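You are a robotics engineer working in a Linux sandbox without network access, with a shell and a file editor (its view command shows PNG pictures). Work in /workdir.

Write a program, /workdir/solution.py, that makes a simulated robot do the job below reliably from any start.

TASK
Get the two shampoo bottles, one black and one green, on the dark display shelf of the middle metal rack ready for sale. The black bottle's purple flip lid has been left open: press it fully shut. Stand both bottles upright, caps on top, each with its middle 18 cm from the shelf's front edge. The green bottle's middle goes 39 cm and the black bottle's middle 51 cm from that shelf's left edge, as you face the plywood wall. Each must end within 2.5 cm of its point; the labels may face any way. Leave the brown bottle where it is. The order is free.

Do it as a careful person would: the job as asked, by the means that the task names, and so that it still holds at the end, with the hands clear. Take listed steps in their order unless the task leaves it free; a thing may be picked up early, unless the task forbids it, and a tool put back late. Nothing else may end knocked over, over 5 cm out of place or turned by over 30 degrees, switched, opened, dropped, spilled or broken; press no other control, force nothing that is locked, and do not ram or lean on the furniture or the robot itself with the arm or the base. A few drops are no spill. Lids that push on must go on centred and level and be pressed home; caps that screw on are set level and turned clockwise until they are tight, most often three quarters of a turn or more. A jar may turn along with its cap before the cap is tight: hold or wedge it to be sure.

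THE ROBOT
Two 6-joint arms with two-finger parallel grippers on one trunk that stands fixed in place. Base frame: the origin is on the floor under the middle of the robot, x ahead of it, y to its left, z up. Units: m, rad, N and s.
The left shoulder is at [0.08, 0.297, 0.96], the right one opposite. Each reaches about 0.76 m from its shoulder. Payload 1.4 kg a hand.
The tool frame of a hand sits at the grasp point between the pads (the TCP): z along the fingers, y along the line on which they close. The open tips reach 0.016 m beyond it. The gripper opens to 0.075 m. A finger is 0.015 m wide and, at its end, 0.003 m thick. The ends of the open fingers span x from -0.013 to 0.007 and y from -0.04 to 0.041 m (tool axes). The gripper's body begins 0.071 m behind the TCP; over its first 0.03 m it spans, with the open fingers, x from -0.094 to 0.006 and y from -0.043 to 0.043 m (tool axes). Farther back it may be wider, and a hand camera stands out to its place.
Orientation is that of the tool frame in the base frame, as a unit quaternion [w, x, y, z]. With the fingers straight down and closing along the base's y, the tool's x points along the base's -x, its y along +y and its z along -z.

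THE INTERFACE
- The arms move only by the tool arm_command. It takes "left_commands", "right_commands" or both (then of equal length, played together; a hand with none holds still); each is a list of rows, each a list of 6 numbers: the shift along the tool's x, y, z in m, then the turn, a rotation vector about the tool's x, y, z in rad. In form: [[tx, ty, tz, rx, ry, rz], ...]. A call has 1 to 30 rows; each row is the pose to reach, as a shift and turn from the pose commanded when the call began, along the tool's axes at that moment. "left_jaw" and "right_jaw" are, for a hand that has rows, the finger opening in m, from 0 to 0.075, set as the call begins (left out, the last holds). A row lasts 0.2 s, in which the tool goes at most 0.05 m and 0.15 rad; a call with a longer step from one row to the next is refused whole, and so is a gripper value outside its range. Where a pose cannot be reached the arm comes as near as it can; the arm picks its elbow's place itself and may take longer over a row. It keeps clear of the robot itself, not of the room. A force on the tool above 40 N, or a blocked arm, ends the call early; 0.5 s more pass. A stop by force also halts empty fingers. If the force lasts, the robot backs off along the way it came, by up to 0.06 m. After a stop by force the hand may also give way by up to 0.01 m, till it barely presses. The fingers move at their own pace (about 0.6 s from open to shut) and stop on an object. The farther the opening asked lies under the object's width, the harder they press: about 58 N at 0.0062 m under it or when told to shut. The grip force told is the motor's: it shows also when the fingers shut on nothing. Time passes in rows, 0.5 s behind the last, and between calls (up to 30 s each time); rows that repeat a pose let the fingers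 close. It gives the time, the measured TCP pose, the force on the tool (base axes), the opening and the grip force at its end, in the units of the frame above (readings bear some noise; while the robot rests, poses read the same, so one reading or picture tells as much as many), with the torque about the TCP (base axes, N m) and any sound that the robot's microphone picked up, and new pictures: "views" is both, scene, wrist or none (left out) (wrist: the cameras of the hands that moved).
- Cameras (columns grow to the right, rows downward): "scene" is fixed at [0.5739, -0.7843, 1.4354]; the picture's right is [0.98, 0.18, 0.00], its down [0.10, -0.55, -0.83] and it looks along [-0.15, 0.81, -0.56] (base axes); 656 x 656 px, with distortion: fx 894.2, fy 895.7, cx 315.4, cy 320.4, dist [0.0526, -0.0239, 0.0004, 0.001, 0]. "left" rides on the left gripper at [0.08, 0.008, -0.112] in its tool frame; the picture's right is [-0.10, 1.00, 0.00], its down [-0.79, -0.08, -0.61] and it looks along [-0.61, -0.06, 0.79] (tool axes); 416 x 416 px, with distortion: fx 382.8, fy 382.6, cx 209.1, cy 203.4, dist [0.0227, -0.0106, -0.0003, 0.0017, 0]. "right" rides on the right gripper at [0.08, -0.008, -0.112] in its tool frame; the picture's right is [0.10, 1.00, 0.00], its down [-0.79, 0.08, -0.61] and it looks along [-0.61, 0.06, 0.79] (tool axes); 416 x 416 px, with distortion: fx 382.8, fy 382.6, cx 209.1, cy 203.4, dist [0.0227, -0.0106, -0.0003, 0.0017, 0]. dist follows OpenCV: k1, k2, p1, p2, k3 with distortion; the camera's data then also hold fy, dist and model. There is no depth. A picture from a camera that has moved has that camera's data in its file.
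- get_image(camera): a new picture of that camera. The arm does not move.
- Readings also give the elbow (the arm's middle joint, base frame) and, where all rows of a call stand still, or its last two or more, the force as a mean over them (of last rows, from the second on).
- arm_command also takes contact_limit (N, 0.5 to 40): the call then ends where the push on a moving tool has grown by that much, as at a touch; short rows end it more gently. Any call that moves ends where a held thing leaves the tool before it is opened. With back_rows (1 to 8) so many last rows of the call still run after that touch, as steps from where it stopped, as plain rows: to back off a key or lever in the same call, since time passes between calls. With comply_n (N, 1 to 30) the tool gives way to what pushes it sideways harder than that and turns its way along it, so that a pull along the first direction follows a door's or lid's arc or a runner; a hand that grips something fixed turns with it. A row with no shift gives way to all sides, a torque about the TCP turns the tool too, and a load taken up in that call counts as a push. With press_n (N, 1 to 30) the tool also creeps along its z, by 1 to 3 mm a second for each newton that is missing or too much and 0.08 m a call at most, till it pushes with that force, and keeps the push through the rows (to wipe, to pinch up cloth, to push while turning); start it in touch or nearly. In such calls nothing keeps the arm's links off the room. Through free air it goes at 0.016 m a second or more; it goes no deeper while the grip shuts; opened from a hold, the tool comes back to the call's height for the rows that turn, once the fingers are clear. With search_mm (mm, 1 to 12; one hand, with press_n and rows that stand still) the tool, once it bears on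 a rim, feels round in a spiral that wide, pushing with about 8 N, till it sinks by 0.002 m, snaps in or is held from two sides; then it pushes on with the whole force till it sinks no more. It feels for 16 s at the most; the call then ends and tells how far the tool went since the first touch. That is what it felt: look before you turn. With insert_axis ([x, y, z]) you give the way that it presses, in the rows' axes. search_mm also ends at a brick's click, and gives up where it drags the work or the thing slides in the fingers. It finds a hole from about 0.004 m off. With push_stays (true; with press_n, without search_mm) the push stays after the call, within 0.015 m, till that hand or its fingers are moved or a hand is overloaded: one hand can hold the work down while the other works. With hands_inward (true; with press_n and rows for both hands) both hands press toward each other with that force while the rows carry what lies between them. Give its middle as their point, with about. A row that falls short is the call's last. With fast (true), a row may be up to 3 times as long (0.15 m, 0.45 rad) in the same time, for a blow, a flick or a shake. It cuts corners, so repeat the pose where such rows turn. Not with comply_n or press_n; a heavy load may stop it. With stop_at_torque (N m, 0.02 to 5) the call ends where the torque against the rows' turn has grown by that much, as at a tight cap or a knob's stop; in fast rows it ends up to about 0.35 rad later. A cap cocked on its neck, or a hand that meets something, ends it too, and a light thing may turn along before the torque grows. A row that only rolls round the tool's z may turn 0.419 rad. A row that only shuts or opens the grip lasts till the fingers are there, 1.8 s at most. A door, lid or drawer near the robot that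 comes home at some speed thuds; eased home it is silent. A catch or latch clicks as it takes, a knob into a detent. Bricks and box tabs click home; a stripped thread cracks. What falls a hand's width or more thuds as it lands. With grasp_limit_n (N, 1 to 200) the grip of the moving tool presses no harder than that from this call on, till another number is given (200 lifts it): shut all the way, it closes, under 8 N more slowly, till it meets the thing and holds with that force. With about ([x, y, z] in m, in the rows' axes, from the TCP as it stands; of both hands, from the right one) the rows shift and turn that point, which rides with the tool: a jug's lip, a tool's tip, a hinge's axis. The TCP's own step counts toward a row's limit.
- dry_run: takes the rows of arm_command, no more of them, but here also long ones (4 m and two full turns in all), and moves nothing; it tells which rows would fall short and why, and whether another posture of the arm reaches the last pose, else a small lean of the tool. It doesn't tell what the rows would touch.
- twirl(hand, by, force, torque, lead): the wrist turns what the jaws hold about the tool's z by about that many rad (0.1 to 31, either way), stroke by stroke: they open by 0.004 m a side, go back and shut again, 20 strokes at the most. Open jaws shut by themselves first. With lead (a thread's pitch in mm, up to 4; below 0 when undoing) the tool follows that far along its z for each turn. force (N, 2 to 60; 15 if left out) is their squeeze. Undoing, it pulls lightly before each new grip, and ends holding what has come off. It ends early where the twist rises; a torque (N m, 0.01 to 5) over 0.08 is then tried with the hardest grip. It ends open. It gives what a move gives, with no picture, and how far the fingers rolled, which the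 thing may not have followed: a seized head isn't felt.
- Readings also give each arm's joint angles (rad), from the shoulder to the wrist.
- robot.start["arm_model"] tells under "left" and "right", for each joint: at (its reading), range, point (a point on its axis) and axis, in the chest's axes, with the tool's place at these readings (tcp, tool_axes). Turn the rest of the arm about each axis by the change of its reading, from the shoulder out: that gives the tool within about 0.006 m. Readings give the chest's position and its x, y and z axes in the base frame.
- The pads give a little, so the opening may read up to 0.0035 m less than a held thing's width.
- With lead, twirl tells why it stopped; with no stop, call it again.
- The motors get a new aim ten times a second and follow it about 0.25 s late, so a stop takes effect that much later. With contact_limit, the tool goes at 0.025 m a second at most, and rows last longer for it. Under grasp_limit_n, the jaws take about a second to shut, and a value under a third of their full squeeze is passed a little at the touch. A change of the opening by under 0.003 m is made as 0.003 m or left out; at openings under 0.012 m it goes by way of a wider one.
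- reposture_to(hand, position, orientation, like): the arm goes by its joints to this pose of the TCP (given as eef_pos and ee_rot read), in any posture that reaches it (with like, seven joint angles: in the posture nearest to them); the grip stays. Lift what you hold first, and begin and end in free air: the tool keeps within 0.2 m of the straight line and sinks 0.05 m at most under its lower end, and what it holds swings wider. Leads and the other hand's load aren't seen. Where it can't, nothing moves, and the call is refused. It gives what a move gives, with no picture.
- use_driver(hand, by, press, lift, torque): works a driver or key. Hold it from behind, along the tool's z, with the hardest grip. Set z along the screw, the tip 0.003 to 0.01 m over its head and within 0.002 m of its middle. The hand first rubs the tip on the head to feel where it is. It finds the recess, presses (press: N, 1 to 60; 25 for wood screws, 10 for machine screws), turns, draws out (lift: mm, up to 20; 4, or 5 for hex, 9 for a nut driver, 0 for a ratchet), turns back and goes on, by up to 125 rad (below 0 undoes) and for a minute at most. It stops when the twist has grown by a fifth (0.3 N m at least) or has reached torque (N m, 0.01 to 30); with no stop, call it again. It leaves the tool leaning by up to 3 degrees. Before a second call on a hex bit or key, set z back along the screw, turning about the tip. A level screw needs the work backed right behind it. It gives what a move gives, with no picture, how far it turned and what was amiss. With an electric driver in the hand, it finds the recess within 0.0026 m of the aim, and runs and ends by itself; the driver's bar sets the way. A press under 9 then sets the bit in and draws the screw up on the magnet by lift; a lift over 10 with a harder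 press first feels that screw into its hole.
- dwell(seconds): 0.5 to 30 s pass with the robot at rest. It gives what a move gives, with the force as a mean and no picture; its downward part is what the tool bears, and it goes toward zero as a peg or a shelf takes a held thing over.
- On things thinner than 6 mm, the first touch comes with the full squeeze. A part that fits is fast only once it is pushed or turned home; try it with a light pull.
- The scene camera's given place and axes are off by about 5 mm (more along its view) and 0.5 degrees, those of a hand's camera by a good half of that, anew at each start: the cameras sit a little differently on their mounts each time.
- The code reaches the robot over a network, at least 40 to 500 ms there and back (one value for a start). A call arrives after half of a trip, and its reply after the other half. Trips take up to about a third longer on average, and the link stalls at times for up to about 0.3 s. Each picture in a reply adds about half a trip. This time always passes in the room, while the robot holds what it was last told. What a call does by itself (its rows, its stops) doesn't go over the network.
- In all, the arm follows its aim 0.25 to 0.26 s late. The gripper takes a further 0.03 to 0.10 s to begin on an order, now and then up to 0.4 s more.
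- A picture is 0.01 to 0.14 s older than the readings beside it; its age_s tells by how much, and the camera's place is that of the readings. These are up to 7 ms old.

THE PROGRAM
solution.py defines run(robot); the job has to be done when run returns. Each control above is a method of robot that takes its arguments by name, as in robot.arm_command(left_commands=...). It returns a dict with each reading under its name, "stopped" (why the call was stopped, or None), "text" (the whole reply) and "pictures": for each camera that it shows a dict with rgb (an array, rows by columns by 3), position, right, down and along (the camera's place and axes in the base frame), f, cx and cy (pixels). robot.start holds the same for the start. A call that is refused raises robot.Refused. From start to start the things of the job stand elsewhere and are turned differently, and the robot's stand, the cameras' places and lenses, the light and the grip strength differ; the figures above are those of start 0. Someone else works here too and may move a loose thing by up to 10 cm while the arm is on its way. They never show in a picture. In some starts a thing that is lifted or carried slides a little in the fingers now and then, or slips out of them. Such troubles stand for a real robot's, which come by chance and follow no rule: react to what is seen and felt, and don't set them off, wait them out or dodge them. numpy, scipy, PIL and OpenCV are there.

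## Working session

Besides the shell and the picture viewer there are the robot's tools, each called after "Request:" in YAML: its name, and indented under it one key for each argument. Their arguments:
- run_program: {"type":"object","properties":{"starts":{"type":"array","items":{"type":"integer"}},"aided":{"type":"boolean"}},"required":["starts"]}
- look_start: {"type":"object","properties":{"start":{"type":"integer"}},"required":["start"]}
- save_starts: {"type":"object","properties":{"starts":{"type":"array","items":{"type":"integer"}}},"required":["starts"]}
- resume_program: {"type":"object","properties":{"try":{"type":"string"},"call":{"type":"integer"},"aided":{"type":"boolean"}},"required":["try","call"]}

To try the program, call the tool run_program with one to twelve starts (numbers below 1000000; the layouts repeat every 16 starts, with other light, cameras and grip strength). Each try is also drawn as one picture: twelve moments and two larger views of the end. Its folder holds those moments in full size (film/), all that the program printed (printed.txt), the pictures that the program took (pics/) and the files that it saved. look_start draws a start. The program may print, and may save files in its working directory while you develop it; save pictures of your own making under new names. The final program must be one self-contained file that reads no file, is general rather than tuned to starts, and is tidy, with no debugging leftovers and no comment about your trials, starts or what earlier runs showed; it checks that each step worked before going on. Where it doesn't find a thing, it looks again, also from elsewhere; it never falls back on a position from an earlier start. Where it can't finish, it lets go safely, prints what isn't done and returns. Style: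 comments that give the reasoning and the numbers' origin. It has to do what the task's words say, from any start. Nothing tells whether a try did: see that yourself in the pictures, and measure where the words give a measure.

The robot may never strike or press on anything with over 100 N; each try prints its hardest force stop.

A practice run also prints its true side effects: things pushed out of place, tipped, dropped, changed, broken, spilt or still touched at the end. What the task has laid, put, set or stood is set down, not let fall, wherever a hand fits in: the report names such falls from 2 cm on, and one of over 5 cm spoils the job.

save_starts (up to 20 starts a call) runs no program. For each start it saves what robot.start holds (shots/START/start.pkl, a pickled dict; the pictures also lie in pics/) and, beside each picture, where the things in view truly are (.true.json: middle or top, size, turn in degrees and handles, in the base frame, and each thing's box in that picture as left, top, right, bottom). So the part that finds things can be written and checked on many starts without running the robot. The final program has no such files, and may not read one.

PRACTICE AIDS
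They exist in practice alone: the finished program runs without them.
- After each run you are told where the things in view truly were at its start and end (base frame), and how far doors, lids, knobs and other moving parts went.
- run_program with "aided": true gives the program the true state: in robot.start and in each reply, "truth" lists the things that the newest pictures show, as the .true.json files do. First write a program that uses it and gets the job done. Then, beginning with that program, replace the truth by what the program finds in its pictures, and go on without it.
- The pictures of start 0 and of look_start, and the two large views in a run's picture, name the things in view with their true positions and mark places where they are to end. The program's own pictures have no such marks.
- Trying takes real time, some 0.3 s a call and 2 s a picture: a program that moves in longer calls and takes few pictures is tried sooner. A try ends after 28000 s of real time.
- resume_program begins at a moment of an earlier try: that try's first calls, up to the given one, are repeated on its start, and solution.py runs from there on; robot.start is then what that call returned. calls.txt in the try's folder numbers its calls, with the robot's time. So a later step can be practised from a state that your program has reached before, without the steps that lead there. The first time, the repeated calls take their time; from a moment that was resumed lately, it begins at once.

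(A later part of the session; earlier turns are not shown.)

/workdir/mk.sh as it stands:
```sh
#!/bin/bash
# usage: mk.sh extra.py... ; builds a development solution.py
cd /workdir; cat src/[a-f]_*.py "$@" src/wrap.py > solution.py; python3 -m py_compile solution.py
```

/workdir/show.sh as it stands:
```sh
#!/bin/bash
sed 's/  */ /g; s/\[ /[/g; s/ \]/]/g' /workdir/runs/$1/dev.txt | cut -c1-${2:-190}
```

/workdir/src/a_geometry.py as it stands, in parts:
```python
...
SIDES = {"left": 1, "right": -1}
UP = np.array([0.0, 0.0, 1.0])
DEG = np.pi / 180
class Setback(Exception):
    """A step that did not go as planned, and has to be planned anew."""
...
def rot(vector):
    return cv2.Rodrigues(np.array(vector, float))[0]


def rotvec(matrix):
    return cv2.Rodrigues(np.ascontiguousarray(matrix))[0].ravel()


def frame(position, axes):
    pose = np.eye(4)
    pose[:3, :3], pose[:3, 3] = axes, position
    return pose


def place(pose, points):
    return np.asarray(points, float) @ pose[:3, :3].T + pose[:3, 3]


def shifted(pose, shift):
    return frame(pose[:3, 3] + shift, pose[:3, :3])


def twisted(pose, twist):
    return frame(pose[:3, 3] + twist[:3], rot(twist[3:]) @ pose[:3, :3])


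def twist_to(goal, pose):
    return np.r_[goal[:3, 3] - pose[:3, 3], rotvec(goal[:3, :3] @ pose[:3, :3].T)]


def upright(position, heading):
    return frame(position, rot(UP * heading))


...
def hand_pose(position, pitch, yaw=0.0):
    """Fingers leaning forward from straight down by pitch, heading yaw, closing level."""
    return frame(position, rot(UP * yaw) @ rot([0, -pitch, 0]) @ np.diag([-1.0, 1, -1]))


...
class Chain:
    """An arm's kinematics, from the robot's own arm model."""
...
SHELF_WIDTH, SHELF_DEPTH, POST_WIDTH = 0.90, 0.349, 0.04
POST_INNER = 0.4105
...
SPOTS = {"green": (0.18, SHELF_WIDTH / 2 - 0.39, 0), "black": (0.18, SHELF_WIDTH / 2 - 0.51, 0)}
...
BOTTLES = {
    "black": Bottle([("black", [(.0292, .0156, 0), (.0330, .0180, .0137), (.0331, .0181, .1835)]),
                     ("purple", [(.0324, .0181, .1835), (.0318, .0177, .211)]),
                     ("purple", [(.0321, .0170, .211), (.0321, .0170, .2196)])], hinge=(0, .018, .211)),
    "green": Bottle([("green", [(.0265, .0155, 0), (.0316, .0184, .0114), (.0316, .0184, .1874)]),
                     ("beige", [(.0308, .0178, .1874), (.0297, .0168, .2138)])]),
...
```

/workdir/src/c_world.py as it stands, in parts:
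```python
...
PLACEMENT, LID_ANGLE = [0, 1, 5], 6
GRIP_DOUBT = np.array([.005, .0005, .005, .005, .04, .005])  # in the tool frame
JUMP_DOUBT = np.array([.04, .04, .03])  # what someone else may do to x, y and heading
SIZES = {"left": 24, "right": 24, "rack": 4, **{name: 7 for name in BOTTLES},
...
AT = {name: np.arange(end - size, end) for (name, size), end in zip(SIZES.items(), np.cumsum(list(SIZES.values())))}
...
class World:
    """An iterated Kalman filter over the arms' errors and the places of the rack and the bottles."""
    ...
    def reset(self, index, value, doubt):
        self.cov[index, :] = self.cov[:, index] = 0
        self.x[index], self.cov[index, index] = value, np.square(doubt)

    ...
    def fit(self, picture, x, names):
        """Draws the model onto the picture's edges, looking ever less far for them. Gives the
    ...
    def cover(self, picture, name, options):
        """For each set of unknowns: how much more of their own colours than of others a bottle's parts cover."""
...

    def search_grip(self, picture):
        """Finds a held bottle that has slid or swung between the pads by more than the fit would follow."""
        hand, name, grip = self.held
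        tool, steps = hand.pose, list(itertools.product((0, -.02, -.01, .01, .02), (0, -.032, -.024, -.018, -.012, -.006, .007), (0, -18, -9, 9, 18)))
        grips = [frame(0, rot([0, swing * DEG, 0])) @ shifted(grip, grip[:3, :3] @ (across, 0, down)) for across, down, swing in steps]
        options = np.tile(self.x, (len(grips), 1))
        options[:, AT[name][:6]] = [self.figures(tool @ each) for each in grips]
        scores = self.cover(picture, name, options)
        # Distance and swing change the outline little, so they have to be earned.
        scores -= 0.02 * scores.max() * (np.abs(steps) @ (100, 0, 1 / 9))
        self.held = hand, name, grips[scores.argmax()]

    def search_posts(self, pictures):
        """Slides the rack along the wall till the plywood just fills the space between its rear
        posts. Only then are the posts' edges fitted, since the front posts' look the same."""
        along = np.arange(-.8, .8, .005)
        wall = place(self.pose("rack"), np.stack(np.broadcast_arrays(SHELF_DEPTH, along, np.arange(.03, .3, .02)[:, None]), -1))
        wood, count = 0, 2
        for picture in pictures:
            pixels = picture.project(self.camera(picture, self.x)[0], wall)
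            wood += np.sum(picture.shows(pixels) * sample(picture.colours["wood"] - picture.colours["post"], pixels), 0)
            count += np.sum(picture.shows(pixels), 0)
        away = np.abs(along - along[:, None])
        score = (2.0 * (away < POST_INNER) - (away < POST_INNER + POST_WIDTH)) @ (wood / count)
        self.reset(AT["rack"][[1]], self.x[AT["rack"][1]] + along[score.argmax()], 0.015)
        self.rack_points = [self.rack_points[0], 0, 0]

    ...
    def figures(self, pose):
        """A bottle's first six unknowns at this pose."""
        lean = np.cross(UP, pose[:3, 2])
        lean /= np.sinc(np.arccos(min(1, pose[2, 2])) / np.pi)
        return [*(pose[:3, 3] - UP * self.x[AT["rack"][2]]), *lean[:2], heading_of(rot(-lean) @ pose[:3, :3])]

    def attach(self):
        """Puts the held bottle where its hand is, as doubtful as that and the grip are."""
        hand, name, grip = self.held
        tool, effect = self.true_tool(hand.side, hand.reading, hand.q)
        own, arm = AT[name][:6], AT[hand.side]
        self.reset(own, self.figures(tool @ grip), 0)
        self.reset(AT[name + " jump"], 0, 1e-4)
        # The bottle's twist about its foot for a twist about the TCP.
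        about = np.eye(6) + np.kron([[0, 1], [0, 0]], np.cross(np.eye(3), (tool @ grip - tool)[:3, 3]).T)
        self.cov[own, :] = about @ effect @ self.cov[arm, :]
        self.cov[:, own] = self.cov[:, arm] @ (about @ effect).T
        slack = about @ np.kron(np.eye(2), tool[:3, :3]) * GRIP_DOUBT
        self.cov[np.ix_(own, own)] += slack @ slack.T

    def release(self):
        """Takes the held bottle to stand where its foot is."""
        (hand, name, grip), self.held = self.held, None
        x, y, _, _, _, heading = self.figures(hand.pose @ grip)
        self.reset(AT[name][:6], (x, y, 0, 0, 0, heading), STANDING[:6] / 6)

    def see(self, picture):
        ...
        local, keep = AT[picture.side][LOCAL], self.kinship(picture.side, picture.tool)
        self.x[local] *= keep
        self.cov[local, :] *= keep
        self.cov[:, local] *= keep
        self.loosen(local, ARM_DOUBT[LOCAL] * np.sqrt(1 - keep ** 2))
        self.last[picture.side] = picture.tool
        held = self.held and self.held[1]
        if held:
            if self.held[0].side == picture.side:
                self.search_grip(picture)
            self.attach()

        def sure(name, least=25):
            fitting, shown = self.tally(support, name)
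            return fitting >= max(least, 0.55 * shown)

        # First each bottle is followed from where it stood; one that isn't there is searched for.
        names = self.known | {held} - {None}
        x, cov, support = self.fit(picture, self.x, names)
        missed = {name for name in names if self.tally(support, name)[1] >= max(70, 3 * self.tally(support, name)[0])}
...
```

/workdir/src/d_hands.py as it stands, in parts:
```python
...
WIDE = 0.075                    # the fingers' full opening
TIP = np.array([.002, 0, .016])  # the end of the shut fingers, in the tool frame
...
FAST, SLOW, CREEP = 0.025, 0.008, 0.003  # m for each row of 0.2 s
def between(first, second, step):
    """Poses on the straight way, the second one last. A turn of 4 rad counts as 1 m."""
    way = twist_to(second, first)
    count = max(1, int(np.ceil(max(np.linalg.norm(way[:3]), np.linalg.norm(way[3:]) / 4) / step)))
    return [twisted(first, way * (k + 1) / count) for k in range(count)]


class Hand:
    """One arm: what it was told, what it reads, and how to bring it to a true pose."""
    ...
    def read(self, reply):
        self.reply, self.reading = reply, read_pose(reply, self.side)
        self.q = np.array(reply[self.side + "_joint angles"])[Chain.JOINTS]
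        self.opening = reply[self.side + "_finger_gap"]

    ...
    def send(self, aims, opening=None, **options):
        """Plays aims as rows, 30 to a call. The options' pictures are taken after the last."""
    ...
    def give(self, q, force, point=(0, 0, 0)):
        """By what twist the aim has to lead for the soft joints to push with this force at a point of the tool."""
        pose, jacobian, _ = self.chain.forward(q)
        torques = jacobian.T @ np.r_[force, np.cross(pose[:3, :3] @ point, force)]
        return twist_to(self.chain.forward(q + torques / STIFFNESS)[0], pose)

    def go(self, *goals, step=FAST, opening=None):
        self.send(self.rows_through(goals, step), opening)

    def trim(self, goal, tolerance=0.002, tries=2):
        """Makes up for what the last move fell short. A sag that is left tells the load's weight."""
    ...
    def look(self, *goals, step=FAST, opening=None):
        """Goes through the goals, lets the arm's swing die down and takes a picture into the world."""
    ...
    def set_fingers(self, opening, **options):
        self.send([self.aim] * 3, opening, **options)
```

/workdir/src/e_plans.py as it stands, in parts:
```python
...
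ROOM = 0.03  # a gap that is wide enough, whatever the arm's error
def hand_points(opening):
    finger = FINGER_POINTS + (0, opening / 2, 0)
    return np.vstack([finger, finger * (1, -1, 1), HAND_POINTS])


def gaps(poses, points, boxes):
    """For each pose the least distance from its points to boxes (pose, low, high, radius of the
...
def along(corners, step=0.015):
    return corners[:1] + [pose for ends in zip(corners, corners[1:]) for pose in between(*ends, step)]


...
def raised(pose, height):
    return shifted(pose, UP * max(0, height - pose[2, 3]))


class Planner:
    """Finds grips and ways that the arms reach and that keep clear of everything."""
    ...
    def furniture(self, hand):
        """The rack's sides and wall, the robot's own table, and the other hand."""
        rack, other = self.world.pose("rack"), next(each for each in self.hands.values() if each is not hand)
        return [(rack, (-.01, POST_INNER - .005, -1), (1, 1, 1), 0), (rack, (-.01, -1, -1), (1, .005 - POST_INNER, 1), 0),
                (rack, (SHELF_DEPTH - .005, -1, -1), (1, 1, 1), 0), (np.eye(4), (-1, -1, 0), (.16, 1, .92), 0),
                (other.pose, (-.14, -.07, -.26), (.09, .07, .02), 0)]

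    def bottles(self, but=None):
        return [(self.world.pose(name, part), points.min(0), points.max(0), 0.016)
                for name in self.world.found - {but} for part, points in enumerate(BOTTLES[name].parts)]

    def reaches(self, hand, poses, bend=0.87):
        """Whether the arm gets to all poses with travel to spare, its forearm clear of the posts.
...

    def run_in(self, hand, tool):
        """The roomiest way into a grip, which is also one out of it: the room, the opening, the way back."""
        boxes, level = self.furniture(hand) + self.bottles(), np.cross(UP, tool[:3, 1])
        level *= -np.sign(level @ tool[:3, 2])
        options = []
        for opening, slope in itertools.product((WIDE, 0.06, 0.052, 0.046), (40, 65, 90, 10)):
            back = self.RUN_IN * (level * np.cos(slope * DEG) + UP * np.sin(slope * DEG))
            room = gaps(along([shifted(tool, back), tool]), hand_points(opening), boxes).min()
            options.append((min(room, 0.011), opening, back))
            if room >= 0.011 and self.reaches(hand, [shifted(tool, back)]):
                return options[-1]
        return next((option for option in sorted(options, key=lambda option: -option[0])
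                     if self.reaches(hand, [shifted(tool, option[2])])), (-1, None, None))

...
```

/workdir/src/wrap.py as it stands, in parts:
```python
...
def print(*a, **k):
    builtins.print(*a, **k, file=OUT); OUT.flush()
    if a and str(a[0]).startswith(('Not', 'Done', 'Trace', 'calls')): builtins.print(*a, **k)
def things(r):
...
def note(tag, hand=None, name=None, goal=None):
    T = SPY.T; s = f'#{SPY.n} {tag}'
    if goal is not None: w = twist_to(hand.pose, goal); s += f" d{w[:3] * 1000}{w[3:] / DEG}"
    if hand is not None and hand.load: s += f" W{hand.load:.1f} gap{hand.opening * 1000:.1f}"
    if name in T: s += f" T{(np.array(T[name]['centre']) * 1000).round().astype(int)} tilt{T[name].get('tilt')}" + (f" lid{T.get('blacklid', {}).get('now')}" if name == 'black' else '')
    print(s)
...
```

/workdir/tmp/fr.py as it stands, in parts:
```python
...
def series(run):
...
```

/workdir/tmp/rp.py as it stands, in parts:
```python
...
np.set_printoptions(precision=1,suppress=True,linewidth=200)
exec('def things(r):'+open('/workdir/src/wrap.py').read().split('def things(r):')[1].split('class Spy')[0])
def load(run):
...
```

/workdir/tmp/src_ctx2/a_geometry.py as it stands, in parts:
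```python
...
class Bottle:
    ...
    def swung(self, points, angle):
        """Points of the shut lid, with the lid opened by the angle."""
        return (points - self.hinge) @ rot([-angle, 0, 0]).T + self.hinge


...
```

```bash
cd /workdir && python3 - <<'E'
p='src/c_world.py'; s=open(p).read()
a=s.index('    def search_grip'); b=s.index('    def search_posts')
s=s[:a]+'''    def search_grip(self, picture, view):
        """Finds a held bottle that has slid or swung between the pads by more than the fit would follow."""
        hand, name, grip = self.held
        tool, steps = hand.pose, list(itertools.product(*GRIP_SEARCH[view]))
        grips = [frame(0, rot([0, swing * DEG, 0])) @ shifted(grip, grip[:3, :3] @ (across, 0, down)) for across, down, swing in steps]
        options = np.tile(self.x, (len(grips), 1))
        options[:, AT[name][:6]] = [self.figures(tool @ each) for each in grips]
        scores = self.cover(picture, name, options)
        # Some changes hardly show in the outline, so each has to earn its place.
        scores -= 0.02 * np.abs(scores.max()) * (np.abs(steps) @ (100, 0, 0.1))
        self.held = hand, name, grips[scores.argmax()]

'''+s[b:]
s=s.replace('def attach(self):','def attach(self, view):').replace("np.kron(np.eye(2), tool[:3, :3]) * GRIP_DOUBT\n","np.kron(np.eye(2), (tool @ grip)[:3, :3]) * GRIP_DOUBT[view]\n")
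s=s.replace('''            if self.held[0].side == picture.side:
                self.search_grip(picture)
            self.attach()
''','''            view = "own" if self.held[0].side == picture.side else "other"
            self.search_grip(picture, view)
            self.attach(view)
''')
a=s.index('GRIP_DOUBT = '); b=s.index('JUMP_DOUBT = ')
s=s[:a]+'''# A held bottle's own hand sees well how far it has slid down, the other hand how it has swung.
# The steps (across, down, degrees of swing) that each tries, and the twist left to its fit.
GRIP_SEARCH = {"own": ((0, -.015, .015), (0, -.036, -.03, -.024, -.018, -.012, -.006, .007), (0,)),
               "other": ((0, -.02, -.01, .01, .02), (0,), (0, -20, -15, -10, -5, 5, 10, 15, 20))}
GRIP_DOUBT = {"own": (.003, .0005, .006, .005, .015, .005), "other": (.006, .001, .002, .01, .08, .01)}
'''+s[b:]
open(p,'w').write(s)
E
cat > src/f_job.py <<'E'


# ---------------------------------------------------------------------------- the job

class Job:
    ON_SPOT = 0.013  # about half of what the task allows, the rest being left to the pictures' error
    WEIGHT = 3.6     # N, a first guess for a full bottle
    SQUEEZE = 40     # N: keeps a bottle from swinging between the pads, and does it no harm
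    ROUNDS = 24      # steps in all: three are needed, the rest is for slips and for things being moved

    def __init__(self, robot):
        self.world = World({side: Chain(robot.start, side) for side in SIDES})
        self.hands = {side: Hand(robot, self.world, side) for side in SIDES}
        self.plan = Planner(self.world, self.hands)
        self.surveyed, self.lid_shut, self.lid_tries = False, False, 0
        self.in_view = set()  # the bottles seen since a hand last worked in the rack

    # -- looking

    def look_from(self, hand, goal, opening=WIDE):
        return hand.look(*self.plan.way(hand, goal, opening), opening=opening)

    def survey(self):
        """Finds the rack and the bottles from just before the robot, where the hands are clear of any rack."""
        world, pictures = self.world, []
        world.reset(AT["black"][[LID_ANGLE]], 80 * DEG, 0.5)
        for hand in self.hands.values():
            hand.go(frame((0.24, hand.pose[1, 3], 1.0), hand.pose[:3, :3]), opening=WIDE)
        for (pitch, inward), (side, sign) in itertools.product(((38, 0), (14, 0), (12, 28)), SIDES.items()):
            self.hands[side].look(hand_pose((0.24, sign * 0.2, 0.98), pitch * DEG, -sign * inward * DEG))
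            pictures.append(self.hands[side].picture)
        world.search_posts(pictures)
        for inward in (3, 12, 22):
            for count, (side, sign) in zip(world.rack_points[1:], SIDES.items()):
                if count < 25:
                    post = place(world.pose("rack"), (SHELF_DEPTH, sign * POST_INNER, 0))
                    bearing = np.arctan2(post[1] - sign * 0.2, post[0] - 0.12)
                    self.look_from(self.hands[side], hand_pose((0.23, sign * 0.2, 0.98), 32 * DEG, bearing - sign * inward * DEG))
        if world.rack_points[0] < 60 or min(world.rack_points[1:]) < 15:
            raise Setback("the rack's rear edge and posts were not found")
        self.surveyed = True

    def overlook(self, hand, point, side=0.28):
        """Looks at a point of the shelf from outside the rack, where the hand leaves the other one room."""
        position = np.array([0.21, SIDES[hand.side] * side, 1.0])
        camera = position + (-0.1, 0, 0)
        return self.look_from(hand, hand_pose(position, 14 * DEG, np.arctan2(*(point - camera)[1::-1]) + SIDES[hand.side] * 0.08))

    def overview(self):
        """Takes both hands out of the rack and looks till both bottles have been seen."""
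        rack, self.in_view = self.world.pose("rack"), set()
        for hand in sorted(self.hands.values(), key=lambda hand: -hand.pose[0, 3]):
            self.in_view |= self.overlook(hand, place(rack, (0.15, 0, 0)))
        for (side, y), hand in itertools.product(((0.28, 0.22), (0.28, -0.22), (0.17, 0.1), (0.17, -0.1)), self.hands.values()):
            if self.in_view >= set(SPOTS):
                return
            self.in_view |= self.overlook(hand, place(rack, (0.15, SIDES[hand.side] * y, 0)), side)

    def sight(self, hand, name, before, *goals, step=SLOW):
        """Goes on and checks with a new picture that a bottle still stands where the step was planned for."""
        hand.look(*goals, step=step)
        change = twist_to(self.world.pose(name), before)
        if name not in self.world.known or np.linalg.norm(change[:2]) > 0.015 or abs(change[5]) > 0.2:
            raise Setback(f"the {name} bottle is not where it was")

    # -- the lid

    def lid_hand(self):
        """The hand, and its axes in the bottle's frame, that get at the lid from most nearly above."""
        bottle = self.world.pose("black")
        for pitch, side, turn in itertools.product(range(12, 50, 7), sorted(SIDES, key=lambda side: -SIDES[side] * bottle[1, 3]), (0, np.pi)):
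            hand, axes = self.hands[side], hand_pose(0, pitch * DEG, turn)[:3, :3]
            poses = [bottle @ frame((0, y, z) - axes @ TIP, axes) for y, z in ((.045, .27), (.045, .235), (-.01, .23), (-.01, .2))]
            boxes = self.plan.furniture(hand) + self.plan.bottles(but="black")
            if self.plan.reaches(hand, poses) and gaps(poses[:3], hand_points(0), boxes).min() > 0.008:
                return hand, axes
        return None, None

    def shut_lid(self, hand, axes):
        """Folds the lid over with the shut fingers and presses it down till it clicks."""
        world, lid = self.world, AT["black"][[LID_ANGLE]]
        before = world.pose("black")

        def tip_at(y, z, x=0.0):
            return world.pose("black") @ frame((x, y, z) - axes @ TIP, axes)

        hand.go(*self.plan.way(hand, tip_at(.01, .29, -.08 * np.sign(axes[0, 2])), 0), opening=0)
        self.sight(hand, "black", before)
        note('lid view', hand, 'black')
        if world.x[lid] > 25 * DEG:
            # The lid stands 35 mm above its hinge. Pushed near its end it folds; pushed in its
            # lower half it would tip the bottle, so the tip's height is checked with a picture.
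            hand.go(*self.plan.way(hand, tip_at(.045, .27), 0))
            self.sight(hand, "black", before, tip_at(.045, .239))
            hand.trim(tip_at(.045, .239))
            note('prefold', hand, 'black', tip_at(.045, .239))
            world.reset(lid, 55 * DEG, 0.5)
            self.sight(hand, "black", before, tip_at(.012, .239), step=CREEP)
            note('fold1', hand, 'black', tip_at(.012, .239))
            if world.x[lid] > 72 * DEG:
                hand.go(tip_at(.03, .245), tip_at(.03, .27), step=CREEP)
                raise Setback("the lid did not fold")
            world.reset(lid, 15 * DEG, 0.2)
            self.sight(hand, "black", before, tip_at(0, .235), tip_at(-.009, .231), step=CREEP)
        else:
            hand.go(*self.plan.way(hand, tip_at(-.009, .26), 0))
            self.sight(hand, "black", before, tip_at(-.009, .234))
        note('fold2', hand, 'black', tip_at(-.009, .231))
        # 9 mm from the middle the push has a good lever, and still passes through the bottle's foot.
        hand.go(tip_at(-.009, .221), step=CREEP)
        rest = hand.aim
        for force in range(6, 38, 3):
            hand.send(between(hand.aim, twisted(rest, hand.give(hand.q, -UP * force, TIP)), 0.005))
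            if "click" in (hand.reply.get("heard") or ""):
                self.lid_shut = True
                break
        note(f'press{force}', hand, 'black', tip_at(-.009, .2196))
        hand.send(between(hand.aim, rest, SLOW))
        world.reset(lid, 3 * DEG, 0.1)
        self.sight(hand, "black", before, tip_at(-.009, .26))

    # -- the bottles

    def spot(self, name):
        return place(self.world.pose("rack"), SPOTS[name])

    def miss(self, name):
        return np.linalg.norm((self.world.pose(name)[:3, 3] - self.spot(name))[:2])

    def other(self, hand):
        return next(each for each in self.hands.values() if each is not hand)

    def grasp(self, name, hand, grip, opening, back):
        world, before = self.world, self.world.pose(name)

        def goal(share):
            return shifted(world.pose(name) @ grip, back * share)

        # A look from over the bottles first, since someone may have moved them.
        above = raised(goal(1), before[2, 3] + 0.27) @ frame(0, rot([0, -min(0.35, np.arccos(-grip[2, 2])), 0]))
        hand.go(*self.plan.way(hand, above, opening), opening=opening)
        self.sight(hand, name, before)
        hand.go(*self.plan.way(hand, goal(1), opening), step=2 * SLOW)
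        for share in (1, 0.5, 0):
            self.sight(hand, name, before, goal(share))
            hand.trim(goal(share))
            note(f'in{share}', hand, name, goal(share))
            if gaps([goal(share / 2)], hand_points(opening), self.plan.bottles(but=name))[0] < -0.002:
                raise Setback(f"something stands too near the {name} bottle")
        hand.set_fingers(0, grasp_limit_n=self.SQUEEZE)
        if not self.feels(hand, name):
            raise Setback(f"the fingers did not shut on the {name} bottle")
        # The flat pads have centred the bottle and turned it to themselves.
        inner = np.linalg.inv(hand.pose) @ world.pose(name)
        swing = rot([0, rotvec(inner[:3, :3] @ grip[:3, :3])[1], 0])
        world.held = hand, name, frame(inner[:3, 3] * (1, 0, 1), swing @ grip[:3, :3].T)

    @staticmethod
    def feels(hand, name):
        return abs(hand.opening - 2 * BOTTLES[name].half[1]) < 0.007

    def held_at(self, pose):
        """The tool's pose that gives the held bottle this one."""
        return pose @ np.linalg.inv(self.world.held[2])

    def carry(self, name, hand, spot):
        """Carries in legs of 2 cm. A bottle that slides down onto the shelf takes the load off the
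        soft arm, which then rises; so it is noticed before it has been dragged over."""
        world = self.world
        self.overlook(self.other(hand), (world.pose(name)[:3, 3] + spot) / 2)
        first = checked = np.linalg.inv(world.held[2])
        way = self.plan.carry(hand, name, first, spot)
        if way is None:
            raise Setback(f"the {name} bottle's way is blocked")
        legs, hand.load = along(way, 0.02), self.WEIGHT
        for count, pose in enumerate(legs):
            opening = hand.opening
            hand.go(self.held_at(pose), step=SLOW if count else CREEP)
            odd = abs((hand.pose - self.held_at(pose))[2, 3]) > 0.004 or abs(hand.opening - opening) > 0.0008
            note(f'leg{count}', hand, None, self.held_at(pose))
            if not odd and (len(legs) - 1 - count) % 3 and count:
                continue
            seen, grip = hand.look(), np.linalg.inv(world.held[2])
            if name not in seen or np.linalg.norm((grip - checked)[:3, 3]) > 0.005 or abs(hand.opening - opening) > 0.0008:
                self.overlook(self.other(hand), world.pose(name)[:3, 3])
                grip = checked = np.linalg.inv(world.held[2])
            note(f'  held tcp{grip[:3,3]*1000} z{world.x[AT[name][2]]*1000:.1f} {world.x[AT[name][3:5]]/DEG}', hand, name)
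            slip = twist_to(grip, first)
            if not self.feels(hand, name) or abs(slip[0]) > 0.01 or abs(slip[4]) > 0.1 or grip[2, 3] > max(0.192, first[2, 3] + 0.005):
                raise Setback(f"the {name} bottle has slipped in the fingers")
            if abs((hand.pose - self.held_at(pose))[2, 3]) > 0.003:
                hand.go(self.held_at(pose), step=CREEP)
                hand.trim(self.held_at(pose), 0.003, 3)

    def set_down(self):
        """Stands the held bottle where its foot is, and backs the hand off it."""
        world, (hand, name, _) = self.world, self.world.held
        for _ in range(4):
            x, y, height, *lean, heading = world.figures(hand.pose @ world.held[2])
            note(f'down z{height*1000:.1f} {np.array(lean)/DEG}', hand, name)
            if not hand.load and np.linalg.norm(lean) < 3 * DEG and height > -0.012:
                break
            # Without its lead for the load the arm sinks till the shelf bears the bottle. A
            # height far under the shelf's means that it still hangs.
            foot = upright((x, y, world.pose("rack")[2, 3] + min(0, height)), heading)
            hand.go(self.held_at(foot), step=CREEP)
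            hand.load = 0
            hand.look(self.held_at(shifted(foot, -UP * 0.002)), step=CREEP)
            if np.linalg.norm(world.x[AT[name][3:5]]) > 3 * DEG:
                self.overlook(self.other(hand), foot[:3, 3])
        self.let_go(hand)

    def let_go(self, hand):
        hand.load = 0
        if self.world.held:
            self.world.release()
        _, opening, back = self.plan.run_in(hand, hand.pose)
        hand.go(hand.pose, step=CREEP)
        hand.set_fingers(opening)
        hand.go(shifted(hand.pose, back), step=SLOW)

    def move(self, name, spot):
        """Takes a bottle to a spot, if there is a way. Says whether there was."""
        plan = self.plan.move(name, spot)
        print('PLAN', name, plan and (plan[0].side, plan[1][2, 3] * 1000, round(np.arccos(-plan[1][2, 2]) / DEG), plan[2], plan[3] * 1000))
        if plan:
            self.grasp(name, *plan)
            self.carry(name, plan[0], spot)
            self.set_down()
        return bool(plan)

    # -- the whole

    def undone(self):
        jobs = [] if self.lid_shut else ["the black bottle's lid is not shut"]
        for name in SPOTS:
            if name not in self.in_view:
                jobs.append(f"the {name} bottle is not seen standing on the shelf")
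            elif self.miss(name) > self.ON_SPOT:
                jobs.append(f"the {name} bottle stands {100 * self.miss(name):.1f} cm from its spot")
        return jobs

    def step(self):
        """Does the first thing that is left to do and can be done. Says whether there was one."""
        if not self.lid_shut and self.lid_tries < 5 and "black" in self.in_view:
            hand, axes = self.lid_hand()
            if hand:
                self.lid_tries += 1
                self.shut_lid(hand, axes)
                return True
        waiting = [name for name in ("black", "green") if name in self.in_view and self.miss(name) > self.ON_SPOT]
        if any(self.move(name, self.spot(name)) for name in waiting):
            return True
        # Each may be in the other's way, or out of reach of an arm that reaches its spot.
        rack = self.world.pose("rack")
        return any(self.move(name, place(rack, (x, SPOTS[name][1] * out, 0))) for (x, out), name
                   in itertools.product(((0.09, 1), (0.09, 3), (0.2, 3), (0.09, -1)), waiting)
                   if np.linalg.norm(place(rack, (x, SPOTS[name][1] * out, 0)) - self.world.pose(name)[:3, 3]) > 0.04)

    def recover(self):
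        """After a setback: leaves nothing in the fingers and no hand among the bottles."""
        if self.world.held:
            hand, name, _ = self.world.held
            if self.feels(hand, name):
                self.set_down()
            else:
                self.let_go(hand)
        for hand in self.hands.values():
            if self.surveyed and gaps([hand.pose], hand_points(hand.opening), self.plan.bottles())[0] < ROOM:
                if hand.opening > 0.02:
                    self.let_go(hand)
                else:
                    hand.go(shifted(hand.pose, UP * 0.04), step=SLOW)

    def work(self):
        for _ in range(self.ROUNDS):
            try:
                self.recover()
                if not self.surveyed:
                    self.survey()
                self.overview()
                if not self.undone() or not self.step():
                    return
            except Setback as setback:
                print(f"Starting the step again: {setback}.")
        self.recover()
        self.overview()


def run(robot):
    job = Job(robot)
    job.work()
    print("Not done: " + "; ".join(job.undone()) + "." if job.undone() else "Done.")
E
python3 - <<'E'
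p='/workdir/src/e_plans.py'; s=open(p).read()
s=s.replace('''        return next((option for option in sorted(options, key=lambda option: -option[0])
                     if self.reaches(hand, [shifted(tool, option[2])])), (-1, None, None))''','''        return next((option for option in sorted(options, key=lambda option: -option[0])
                     if self.reaches(hand, [shifted(tool, option[2])], bend)), (-1, *options[0][1:]))''')
s=s.replace('''if room >= 0.011 and self.reaches(hand, [shifted(tool, back)]):''','''if room >= 0.011 and self.reaches(hand, [shifted(tool, back)], bend):''')
s=s.replace('def run_in(self, hand, tool):','def run_in(self, hand, tool, bend=0.7):')
open(p,'w').write(s)
p='/workdir/src/wrap.py'; s=open(p).read()
s=s.replace("('Not', 'Done', 'Trace', 'calls')","('Not', 'Done', 'Trace', 'calls', 'Starting')")
open(p,'w').write(s)
E
python3 tmp/p1.py 2>&1 | cut -c1-150; ./mk.sh
```

```text
0 lid l19 | black l h0.168 p50 o0.075 up58 in11 w1 c2 y0 out11 0.7s | green l h0.168 p50 o0.075 up58 in11 w1 c2 y0 out11 0.8s
1 lid r12 | black r h0.168 p50 o0.075 up58 in11 w3 c2 y0 out11 0.7s | green l h0.168 p50 o0.075 up58 in11 w3 c2 y0 out11 0.7s
2 lid r26 | black r h0.168 p50 o0.075 up58 in11 w1 c2 y0 out11 0.7s | green l h0.168 p50 o0.075 up58 in11 w1 c2 y0 out11 1.0s
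3 lid r12 | black r h0.168 p50 o0.075 up58 in11 w3 c2 y0 out11 0.7s | green l h0.168 p50 o0.075 up58 in11 w3 c2 y0 out11 0.7s
4 lid r19 | black r h0.168 p50 o0.075 up58 in11 w1 c2 y0 out11 0.7s | green l h0.168 p50 o0.075 up58 in11 w3 c2 y0 out11 0.7s
5 lid r26 | black r h0.198 p50 o0.046 up58 in5 w1 c2 y0 out11 1.6s | green r h0.168 p50 o0.075 up58 in11 w1 c2 y0 out11 0.7s
6 lid l12 | black r h0.168 p50 o0.075 up58 in11 w3 c2 y0 out11 0.7s | green l h0.168 p50 o0.075 up58 in11 w3 c2 y0 out11 0.7s
7 lid r12 | black r h0.168 p50 o0.06 up58 in11 w3 c2 y0 out11 0.9s | green l h0.168 p50 o0.075 up58 in11 w3 c2 y0 out11 0.7s
8 lid l12 | black r h0.168 p50 o0.075 up58 in11 w3 c2 y0 out11 0.8s | green l h0.168 p50 o0.075 up58 in11 w3 c2 y0 out11 0.8s
9 lid r26 | black r h0.168 p50 o0.075 up58 in11 w1 c2 y0 out11 0.7s | green l h0.168 p50 o0.075 up58 in11 w1 c2 y0 out11 0.7s
10 lid r12 | black r h0.168 p50 o0.075 up58 in11 w3 c2 y0 out11 0.8s | green r h0.168 p50 o0.075 up82 in11 w3 c2 y0 out11 0.8s
11 lid l26 | black r h0.168 p50 o0.075 up58 in11 w1 c2 y0 out11 0.7s | green l h0.168 p50 o0.075 up58 in11 w1 c2 y0 out11 0.8s
12 lid l12 | black r h0.168 p50 o0.075 up58 in11 w3 c2 y0 out11 0.7s | green l h0.168 p50 o0.075 up58 in11 w3 c2 y0 out11 0.7s
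13 lid r12 | black r h0.168 p50 o0.075 up58 in11 w3 c2 y0 out11 1.0s | green l h0.168 p50 o0.075 up58 in11 w3 c2 y0 out11 1.0s
14 lid r33 | black r h0.168 p50 o0.075 up58 in11 w1 c2 y0 out11 0.7s | green l h0.168 p50 o0.075 up58 in11 w1 c2 y0 out11 0.8s
15 lid r12 | black r h0.168 p50 o0.075 up58 in11 w3 c2 y0 out11 0.7s | green l h0.168 p50 o0.075 up58 in11 w3 c2 y0 out11 0.8s
```

Request:
run_program:
  starts: [5,10]
  aided: true

```text
start 5: the program ran to its end; ended at 198 s after 111 calls; force stops 0; side effects: none; picture: runs/014_start5/film.png
truly, at the start (base frame, m): flip lid middle [0.495, -0.008, 0.83], turned to 80.0 degrees (shut 0.0, open 165.0); shampoo bottle middle [0.495, -0.027, 0.705], turned 0.0 degrees; middle rack display shelf top [0.628, -0.101, 0.6], turned -90.0 degrees; shampoo bottle middle [0.492, 0.032, 0.703], turned 0.0 degrees; flip lid middle [0.492, 0.032, 0.81], turned to -0.0 degrees (shut 0.0, open 165.0)
truly, at the end (base frame, m): flip lid middle [0.635, -0.157, 0.815], turned to -0.0 degrees (shut 0.0, open 165.0); shampoo bottle middle [0.635, -0.157, 0.705], turned 0.0 degrees; middle rack display shelf top [0.628, -0.101, 0.6], turned -90.0 degrees; shampoo bottle middle [0.639, -0.037, 0.703], turned 1.0 degrees
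truly, parts that move: flip lid turns from 0 (shut) to 165 (open) degrees: 80 at the start, 0 to 80 on the way, 0 at the end; flip lid turns from 0 (shut) to 165 (open) degrees: -0 at the start, -0 to -0 on the way, -0 at the end; flip lid turns from 0 (shut) to 165 (open) degrees: 0 at the start, 0 to 0 on the way, 0 at the end; flip lid turns from 0 (shut) to 165 (open) degrees: -0 at the start, -0 to -0 on the way, -0 at the end; flip lid turns from 0 (shut) to 165 (open) degrees: -0 at the start, -0 to -0 on the way, -0 at the end; flip lid turns from 0 (shut) to 165 (open) degrees: -0 at the start, -0 to -0 on the way, -0 at the end; flip lid turns from 0 (shut) to 165 (open) degrees: -0 at the start, -0 to -0 on the way, -0 at the end; flip lid turns from 0 (shut) to 165 (open) degrees: -0 at the start, -0 to -0 on the way, -0 at the end
Done.
calls 111 pictures 45 real 217

start 10: the program ran to its end; ended at 163 s after 73 calls; force stops 0; side effects: none; picture: runs/014_start10/film.png
truly, at the start (base frame, m): flip lid middle [0.404, -0.237, 0.83], turned to 80.0 degrees (shut 0.0, open 165.0); shampoo bottle middle [0.404, -0.256, 0.705], turned 0.0 degrees; middle rack display shelf top [0.528, -0.1, 0.6], turned -90.0 degrees; shampoo bottle middle [0.378, -0.036, 0.703], turned 0.0 degrees; flip lid middle [0.378, -0.036, 0.81], turned to -0.0 degrees (shut 0.0, open 165.0); conditioner bottle middle [0.553, 0.072, 0.706], turned -86.0 degrees
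truly, at the end (base frame, m): flip lid middle [0.404, -0.256, 0.815], turned to 0.0 degrees (shut 0.0, open 165.0); shampoo bottle middle [0.404, -0.256, 0.705], turned 0.0 degrees; middle rack display shelf top [0.528, -0.1, 0.6], turned -90.0 degrees; shampoo bottle middle [0.378, -0.036, 0.703], turned 0.0 degrees; flip lid middle [0.378, -0.036, 0.81], turned to -0.0 degrees (shut 0.0, open 165.0)
truly, parts that move: flip lid turns from 0 (shut) to 165 (open) degrees: 80 at the start, 0 to 80 on the way, 0 at the end; flip lid turns from 0 (shut) to 165 (open) degrees: -0 at the start, -0 to -0 on the way, -0 at the end; flip lid turns from 0 (shut) to 165 (open) degrees: 0 at the start, 0 to 0 on the way, 0 at the end
Starting the step again: the right hand has no clear way to [ 0.3 -0.3  0.9].
Starting the step again: the right hand has no clear way to [ 0.3 -0.3  0.9].
Starting the step again: the right hand has no clear way to [ 0.3 -0.3  0.9].
Starting the step again: the right hand has no clear way to [ 0.3 -0.3  0.9].
Starting the step again: the right hand has no clear way to [ 0.3 -0.3  0.9].
Starting the step again: the right hand has no clear way to [ 0.3 -0.3  0.9].
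Starting the step again: the right hand has no clear way to [ 0.3 -0.3  0.9].
Starting the step again: the right hand has no clear way to [ 0.3 -0.3  0.9].
Starting the step again: the right hand has no clear way to [ 0.3 -0.3  0.9].
Starting the step again: the right hand has no clear way to [ 0.3 -0.3  0.9].
Starting the step again: the right hand has no clear way to [ 0.3 -0.3  0.9].
Starting the step again: the right hand has no clear way to [ 0.3 -0.3  0.9].
Starting the step again: the right hand has no clear way to [ 0.3 -0.3  0.9].
Starting the step again: the right hand has no clear way to [ 0.3 -0.3  0.9].
Starting the step again: the right hand has no clear way to [ 0.3 -0.3  0.9].
Starting the step again: the right hand has no clear way to [ 0.3 -0.3  0.9].
Starting the step again: the right hand has no clear way to [ 0.3 -0.3  0.9].
Starting the step again: the right hand has no clear way to [ 0.3 -0.3  0.9].
Starting the step again: the right hand has no clear way to [ 0.3 -0.3  0.9].
Starting the step again: the right hand has no clear way to [ 0.3 -0.3  0.9].
Starting the step again: the right hand has no clear way to [ 0.3 -0.3  0.9].
Starting the step again: the right hand has no clear way to [ 0.3 -0.3  0.9].
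Starting the step again: the right hand has no clear way to [ 0.3 -0.3  0.9].
Not done: the green bottle stands 15.6 cm from its spot; the black bottle stands 16.3 cm from its spot.
calls 73 pictures 63 real 157
```

```bash
cd /workdir && sed -i 's/rot(\[0, -min(0.35, np.arccos/rot([0, min(0.35, np.arccos/' src/f_job.py && ./show.sh 014_start5 150 | sed -n '13,200p' | sed 's/ | .*//' | grep -v '^#[0-9]* see' 
```

```text
#18 prefold d[-1.5 -0.4 -5.1][-0.5 0.5 0.1] T[495 -27 705] tilt0 lid80.0
#19 fold1 d[-2.5 1.8 -3.4][0.1 0.3 0.2] T[495 -27 705] tilt0 lid49.2
#20 fold2 d[0.4 -2.1 -3.2][0.1 0.2 0.2] T[495 -27 705] tilt0 lid8.8
 #22 t=52.9 STOP=None heard=click
#22 press6 d[-0.5 0.7 0.8][-0.2 -0.4 -0.1] T[495 -27 705] tilt0 lid0.2
PLAN black ('right', np.float64(198.0), 50, 0.046, array([-88.6, 1. , 15.6]))
#31 in1 d[-0.4 0.3 -1.6][-0.2 0.4 -0.] T[495 -27 705] tilt0 lid0.0
#34 in0.5 d[1.4 1.6 0.8][0.4 -0.2 -0.] T[495 -27 705] tilt0 lid0.0
#35 in0 d[0.2 0.3 0.5][0.3 0.2 -0.1] T[495 -27 705] tilt0 lid0.0
#38 leg0 d[-1.4 0.7 -4.9][-0.1 0.2 0.1] W3.6 gap37.6
#39 held tcp[-0.6 0.2 198.5] z7.5 [-0.4 0.3] W3.6 gap37.6 T[494 -27 713] tilt1 lid-0.0
#43 leg1 d[5.9 0.9 5.3][0.8 -1.1 -0.6] W4.5 gap37.6
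#44 held tcp[0.5 -0.3 198.2] z19.5 [0.7 -1.] W4.5 gap37.6 T[515 -35 725] tilt1 lid-0.0
#48 leg2 d[3.2 -0.2 4.6][0.2 -0.7 -0.2] W4.0 gap37.6
#49 held tcp[0.8 -0.5 198.5] z18.4 [0.2 -0.7] W4.0 gap37.6 T[528 -50 724] tilt1 lid-0.0
#51 leg3 d[3.1 -0.3 4.7][0.3 -0.8 -0.3] W4.0 gap37.6
#52 held tcp[0.4 -0.5 198.3] z18.5 [0.3 -0.6] W4.0 gap37.6 T[542 -63 724] tilt1 lid-0.0
#54 leg4 d[5. -1.1 6.4][0.5 -1.1 -0.1] W4.0 gap37.6
#55 held tcp[0.6 -0.7 198.7] z19.7 [0.5 -0.9] W4.0 gap37.6 T[558 -76 726] tilt1 lid-0.0
#59 leg5 d[1. -1.1 2.6][0.1 -0.2 -0.] W3.7 gap37.6
#60 leg6 d[1. -1.8 1.9][0.2 -0.4 -0.3] W3.7 gap37.6
#61 leg7 d[1.5 -1.4 1.3][0.4 -0.3 -0.3] W3.7 gap37.6
#62 held tcp[0.5 -0.8 198.7] z15.1 [0.3 -0.2] W3.7 gap37.6 T[595 -116 720] tilt0 lid-0.0
#63 leg8 d[0.9 -1.7 2.5][0.4 -0.1 -0.4] W3.7 gap37.6
#64 leg9 d[1. -2.3 3.2][0.1 -0.1 -0.2] W3.7 gap37.6
#65 leg10 d[1.1 -2.4 2.2][0.2 -0.1 -0.3] W3.7 gap37.6
#66 held tcp[0.2 -0.8 199.2] z15.5 [0.1 0.] W3.7 gap37.6 T[635 -156 721] tilt0 lid-0.0
#66 down z15.5 [0.1 0.] W3.7 gap37.6 T[635 -156 721] tilt0 lid-0.0
#68 down z-0.9 [0. 0.3] T[635 -157 705] tilt0 lid-0.0
PLAN green ('right', np.float64(168.0), 50, 0.075, array([-68.3, -9.3, 57.9]))
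#79 in1 d[-1.1 0. 0.4][0. 0.3 -0.2] T[492 32 703] tilt0
#82 in0.5 d[1.9 -0.4 0.5][0.1 -0.1 0.] T[492 32 703] tilt0
#85 in0 d[1.2 -1.7 -2.2][-0.1 -0.1 -0.1] T[492 32 703] tilt0
#88 leg0 d[0.8 -1.3 -4.5][0. 0.2 -0.] W3.6 gap36.1
#89 held tcp[1.3 -0.7 163.3] z13.1 [-0.1 0.2] W3.6 gap36.1 T[492 30 712] tilt2
#90 leg1 d[2.5 -0.7 5.][0.4 -0.2 -0.2] W3.6 gap36.1
#91 held tcp[1.3 -0.8 163.3] z18.4 [0.3 -0.2] W3.6 gap36.1 T[515 23 717] tilt1
#93 leg2 d[2.5 -1.2 5.4][0.3 -0.4 -0.1] W3.6 gap36.1
#94 held tcp[1.7 -1. 163.5] z19.6 [0.2 -0.6] W3.6 gap36.1 T[532 14 719] tilt1
#97 leg3 d[1.5 -1.7 1.6][-0.1 -0.3 -0.1] W3.3 gap36.1
#98 leg4 d[1.4 -1. 2.1][0. -0.2 -0.] W3.3 gap36.1
#99 leg5 d[1.5 -1.6 1.9][0.2 0. -0.1] W3.3 gap36.1
#100 held tcp[1.8 -1. 163.5] z16.4 [0.2 -0.1] W3.3 gap36.1 T[585 -12 715] tilt2
#101 leg6 d[1.5 -1.6 2.1][0.2 -0. -0.1] W3.3 gap36.1
#102 leg7 d[1.6 -1.3 2.1][0.1 -0.1 -0.] W3.3 gap36.1
#103 leg8 d[0.9 -0.9 2.2][0.3 -0.1 -0.2] W3.3 gap36.1
#104 held tcp[1.6 -0.9 164.] z16.1 [0.2 -0.2] W3.3 gap36.1 T[637 -36 715] tilt2
#104 down z16.1 [0.2 -0.2] W3.3 gap36.1 T[637 -36 715] tilt2
#106 down z4.0 [0.4 -0.6] T[641 -35 703] tilt1
Done.
calls 111 pictures 45 real 217
```

```bash
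cd /workdir && cat > tmp/fr2.py <<'E'
import sys; sys.path.insert(0,'/workdir/tmp')
from fr import *
for run in sys.argv[1:]:
    o,C=series(run)
    for s in SIDES:
        rows=[[] for _ in range(6)]
        for d in o[s]:
            if 0.03<d['held']<0.04 or len(d['cmd'])<4: continue
            step=np.abs(np.diff(d['cmd'],axis=0)).max(0); mv=d['q']-d['q0']; lag=d['cmd'][-1]-d['q']
            if step.max()>0.08: continue
            for j in range(6):
                if abs(mv[j])>0.012: rows[j].append((np.sign(mv[j]),lag[j]*1000))
        out=''
        for r in rows:
            r=np.array(r).reshape(-1,2); f=lambda a: f'{np.median(a):.0f}±{np.std(a):.0f}' if len(a) else '.'
            out+=f" | {f(r[r[:,0]>0,1])} {f(r[r[:,0]<0,1])}"
        print(run,s[0],out)
o,C=series('014_start5')
for d in o['right']:
    if 14<d['n']<24: print(d['n'],len(d['cmd']),'moved',np.round((d['q']-d['q0'])*1000).astype(int),'lag',np.round((d['cmd'][-1]-d['q'])*1000).astype(int),np.round(d['q'],2).tolist())
E
python3 tmp/fr2.py 012_start13 013_start10 014_start5 013_start5; ./show.sh 014_start5 150 | sed -n '11,15p'
```

```text
012_start13 l  | 6±1 -2±3 | 12±2 -14±8 | 7±2 -10±3 | 4±1 -3±11 | 4±0 -3±3 | 8±1 -5±4
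012_start13 r  | 4±0 -7±3 | 9±1 -15±2 | 13±8 -7±5 | 9±0 -10±7 | 10±0 -8±0 | 5±0 -8±3
013_start10 l  | 2±1 . | 7±0 -14±0 | . -5±0 | 6±0 -3±0 | . -2±0 | 1±0 -4±0
013_start10 r  | 1±1 -1±2 | 13±3 -15±2 | 5±4 -6±2 | 11±3 -12±7 | 4±1 -3±3 | 5±3 -4±2
014_start5 l  | -3±0 . | 6±0 . | . . | 8±0 -4±0 | 6±0 . | -0±3 -17±0
014_start5 r  | 4±0 -2±1 | 12±3 -13±3 | 4±6 -10±3 | 9±3 -5±7 | 8±4 -3±2 | 6±3 -6±3
013_start5 l  | 6±0 . | 15±3 9±0 | -3±2 -10±5 | 11±16 23±21 | 5±0 . | 6±1 .
013_start5 r  | . . | . . | . . | . . | . . | . .
15 5 moved [ -64  342 -481  124  -30  -54] lag [ -1  17 -15   9  -2  -5] [0.71, 0.8, 1.12, 0.76, 1.96, 0.69]
16 9 moved [   7   33   69 -100    5    2] lag [  4   8  18 -16   7   2] [0.72, 0.83, 1.19, 0.66, 1.97, 0.69]
17 2 moved [ -5  -1  22 -18  -4   1] lag [  2 -21  16 -10   2  -3] [0.72, 0.83, 1.21, 0.64, 1.96, 0.69]
18 2 moved [ 5 -1  4  2  4 -3] lag [  4 -20  10   0   5  -2] [0.72, 0.83, 1.22, 0.65, 1.97, 0.69]
19 17 moved [-56 -99 170 -98 -29 -52] lag [ -4 -13   4  -2  -2  -4] [0.66, 0.73, 1.39, 0.55, 1.94, 0.64]
20 13 moved [-45 -39 101 -76 -19 -41] lag [ -1 -13   3  -1  -1  -3] [0.62, 0.69, 1.49, 0.47, 1.92, 0.6]
21 6 moved [  9   2  16 -32  14   9] lag [ 3 21  1  2  0  5] [0.63, 0.69, 1.5, 0.44, 1.93, 0.61]
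22 9 moved [ 1 10 -2  4  2  0] lag [  2  51  25  51 -23   3] [0.63, 0.7, 1.5, 0.44, 1.94, 0.61]
23 6 moved [-1 -1 -4  1  3  2] lag [ 3 12  7 -3 -4  2] [0.63, 0.7, 1.5, 0.45, 1.94, 0.61]
#14 see r bla[41 69]y-1e[-4.4 -4.4] gre[38 128]y1e[-4.4 -4.2] bro[199 222]y1e[-3.5 -2.9] lid79/80.0 | bla:93/94 gre:88/96 bro:81/84 r0:44/44 r1:22/22 
#14 lid view T[495 -27 705] tilt0 lid80.0
#16 see r bla[40 69]y-0e[-5. -4.4] gre[37 128]y0e[-4.7 -4.2] bro[199 222]y2e[-3.8 -2.9] lid79/80.0 | bla:82/116 gre:90/98 bro:115/115 r0:22/23 J [1, 0
#18 prefold d[-1.5 -0.4 -5.1][-0.5 0.5 0.1] T[495 -27 705] tilt0 lid80.0
#19 see r bla[40 68]y-0e[-5.5 -4.7] gre[37 128]y-0e[-4.9 -4.3] bro[199 222]y1e[-4. -3.] lid47/49.2 | bla:85/93 gre:121/131 bro:80/89 r0:31/31 J [3, 1,
```

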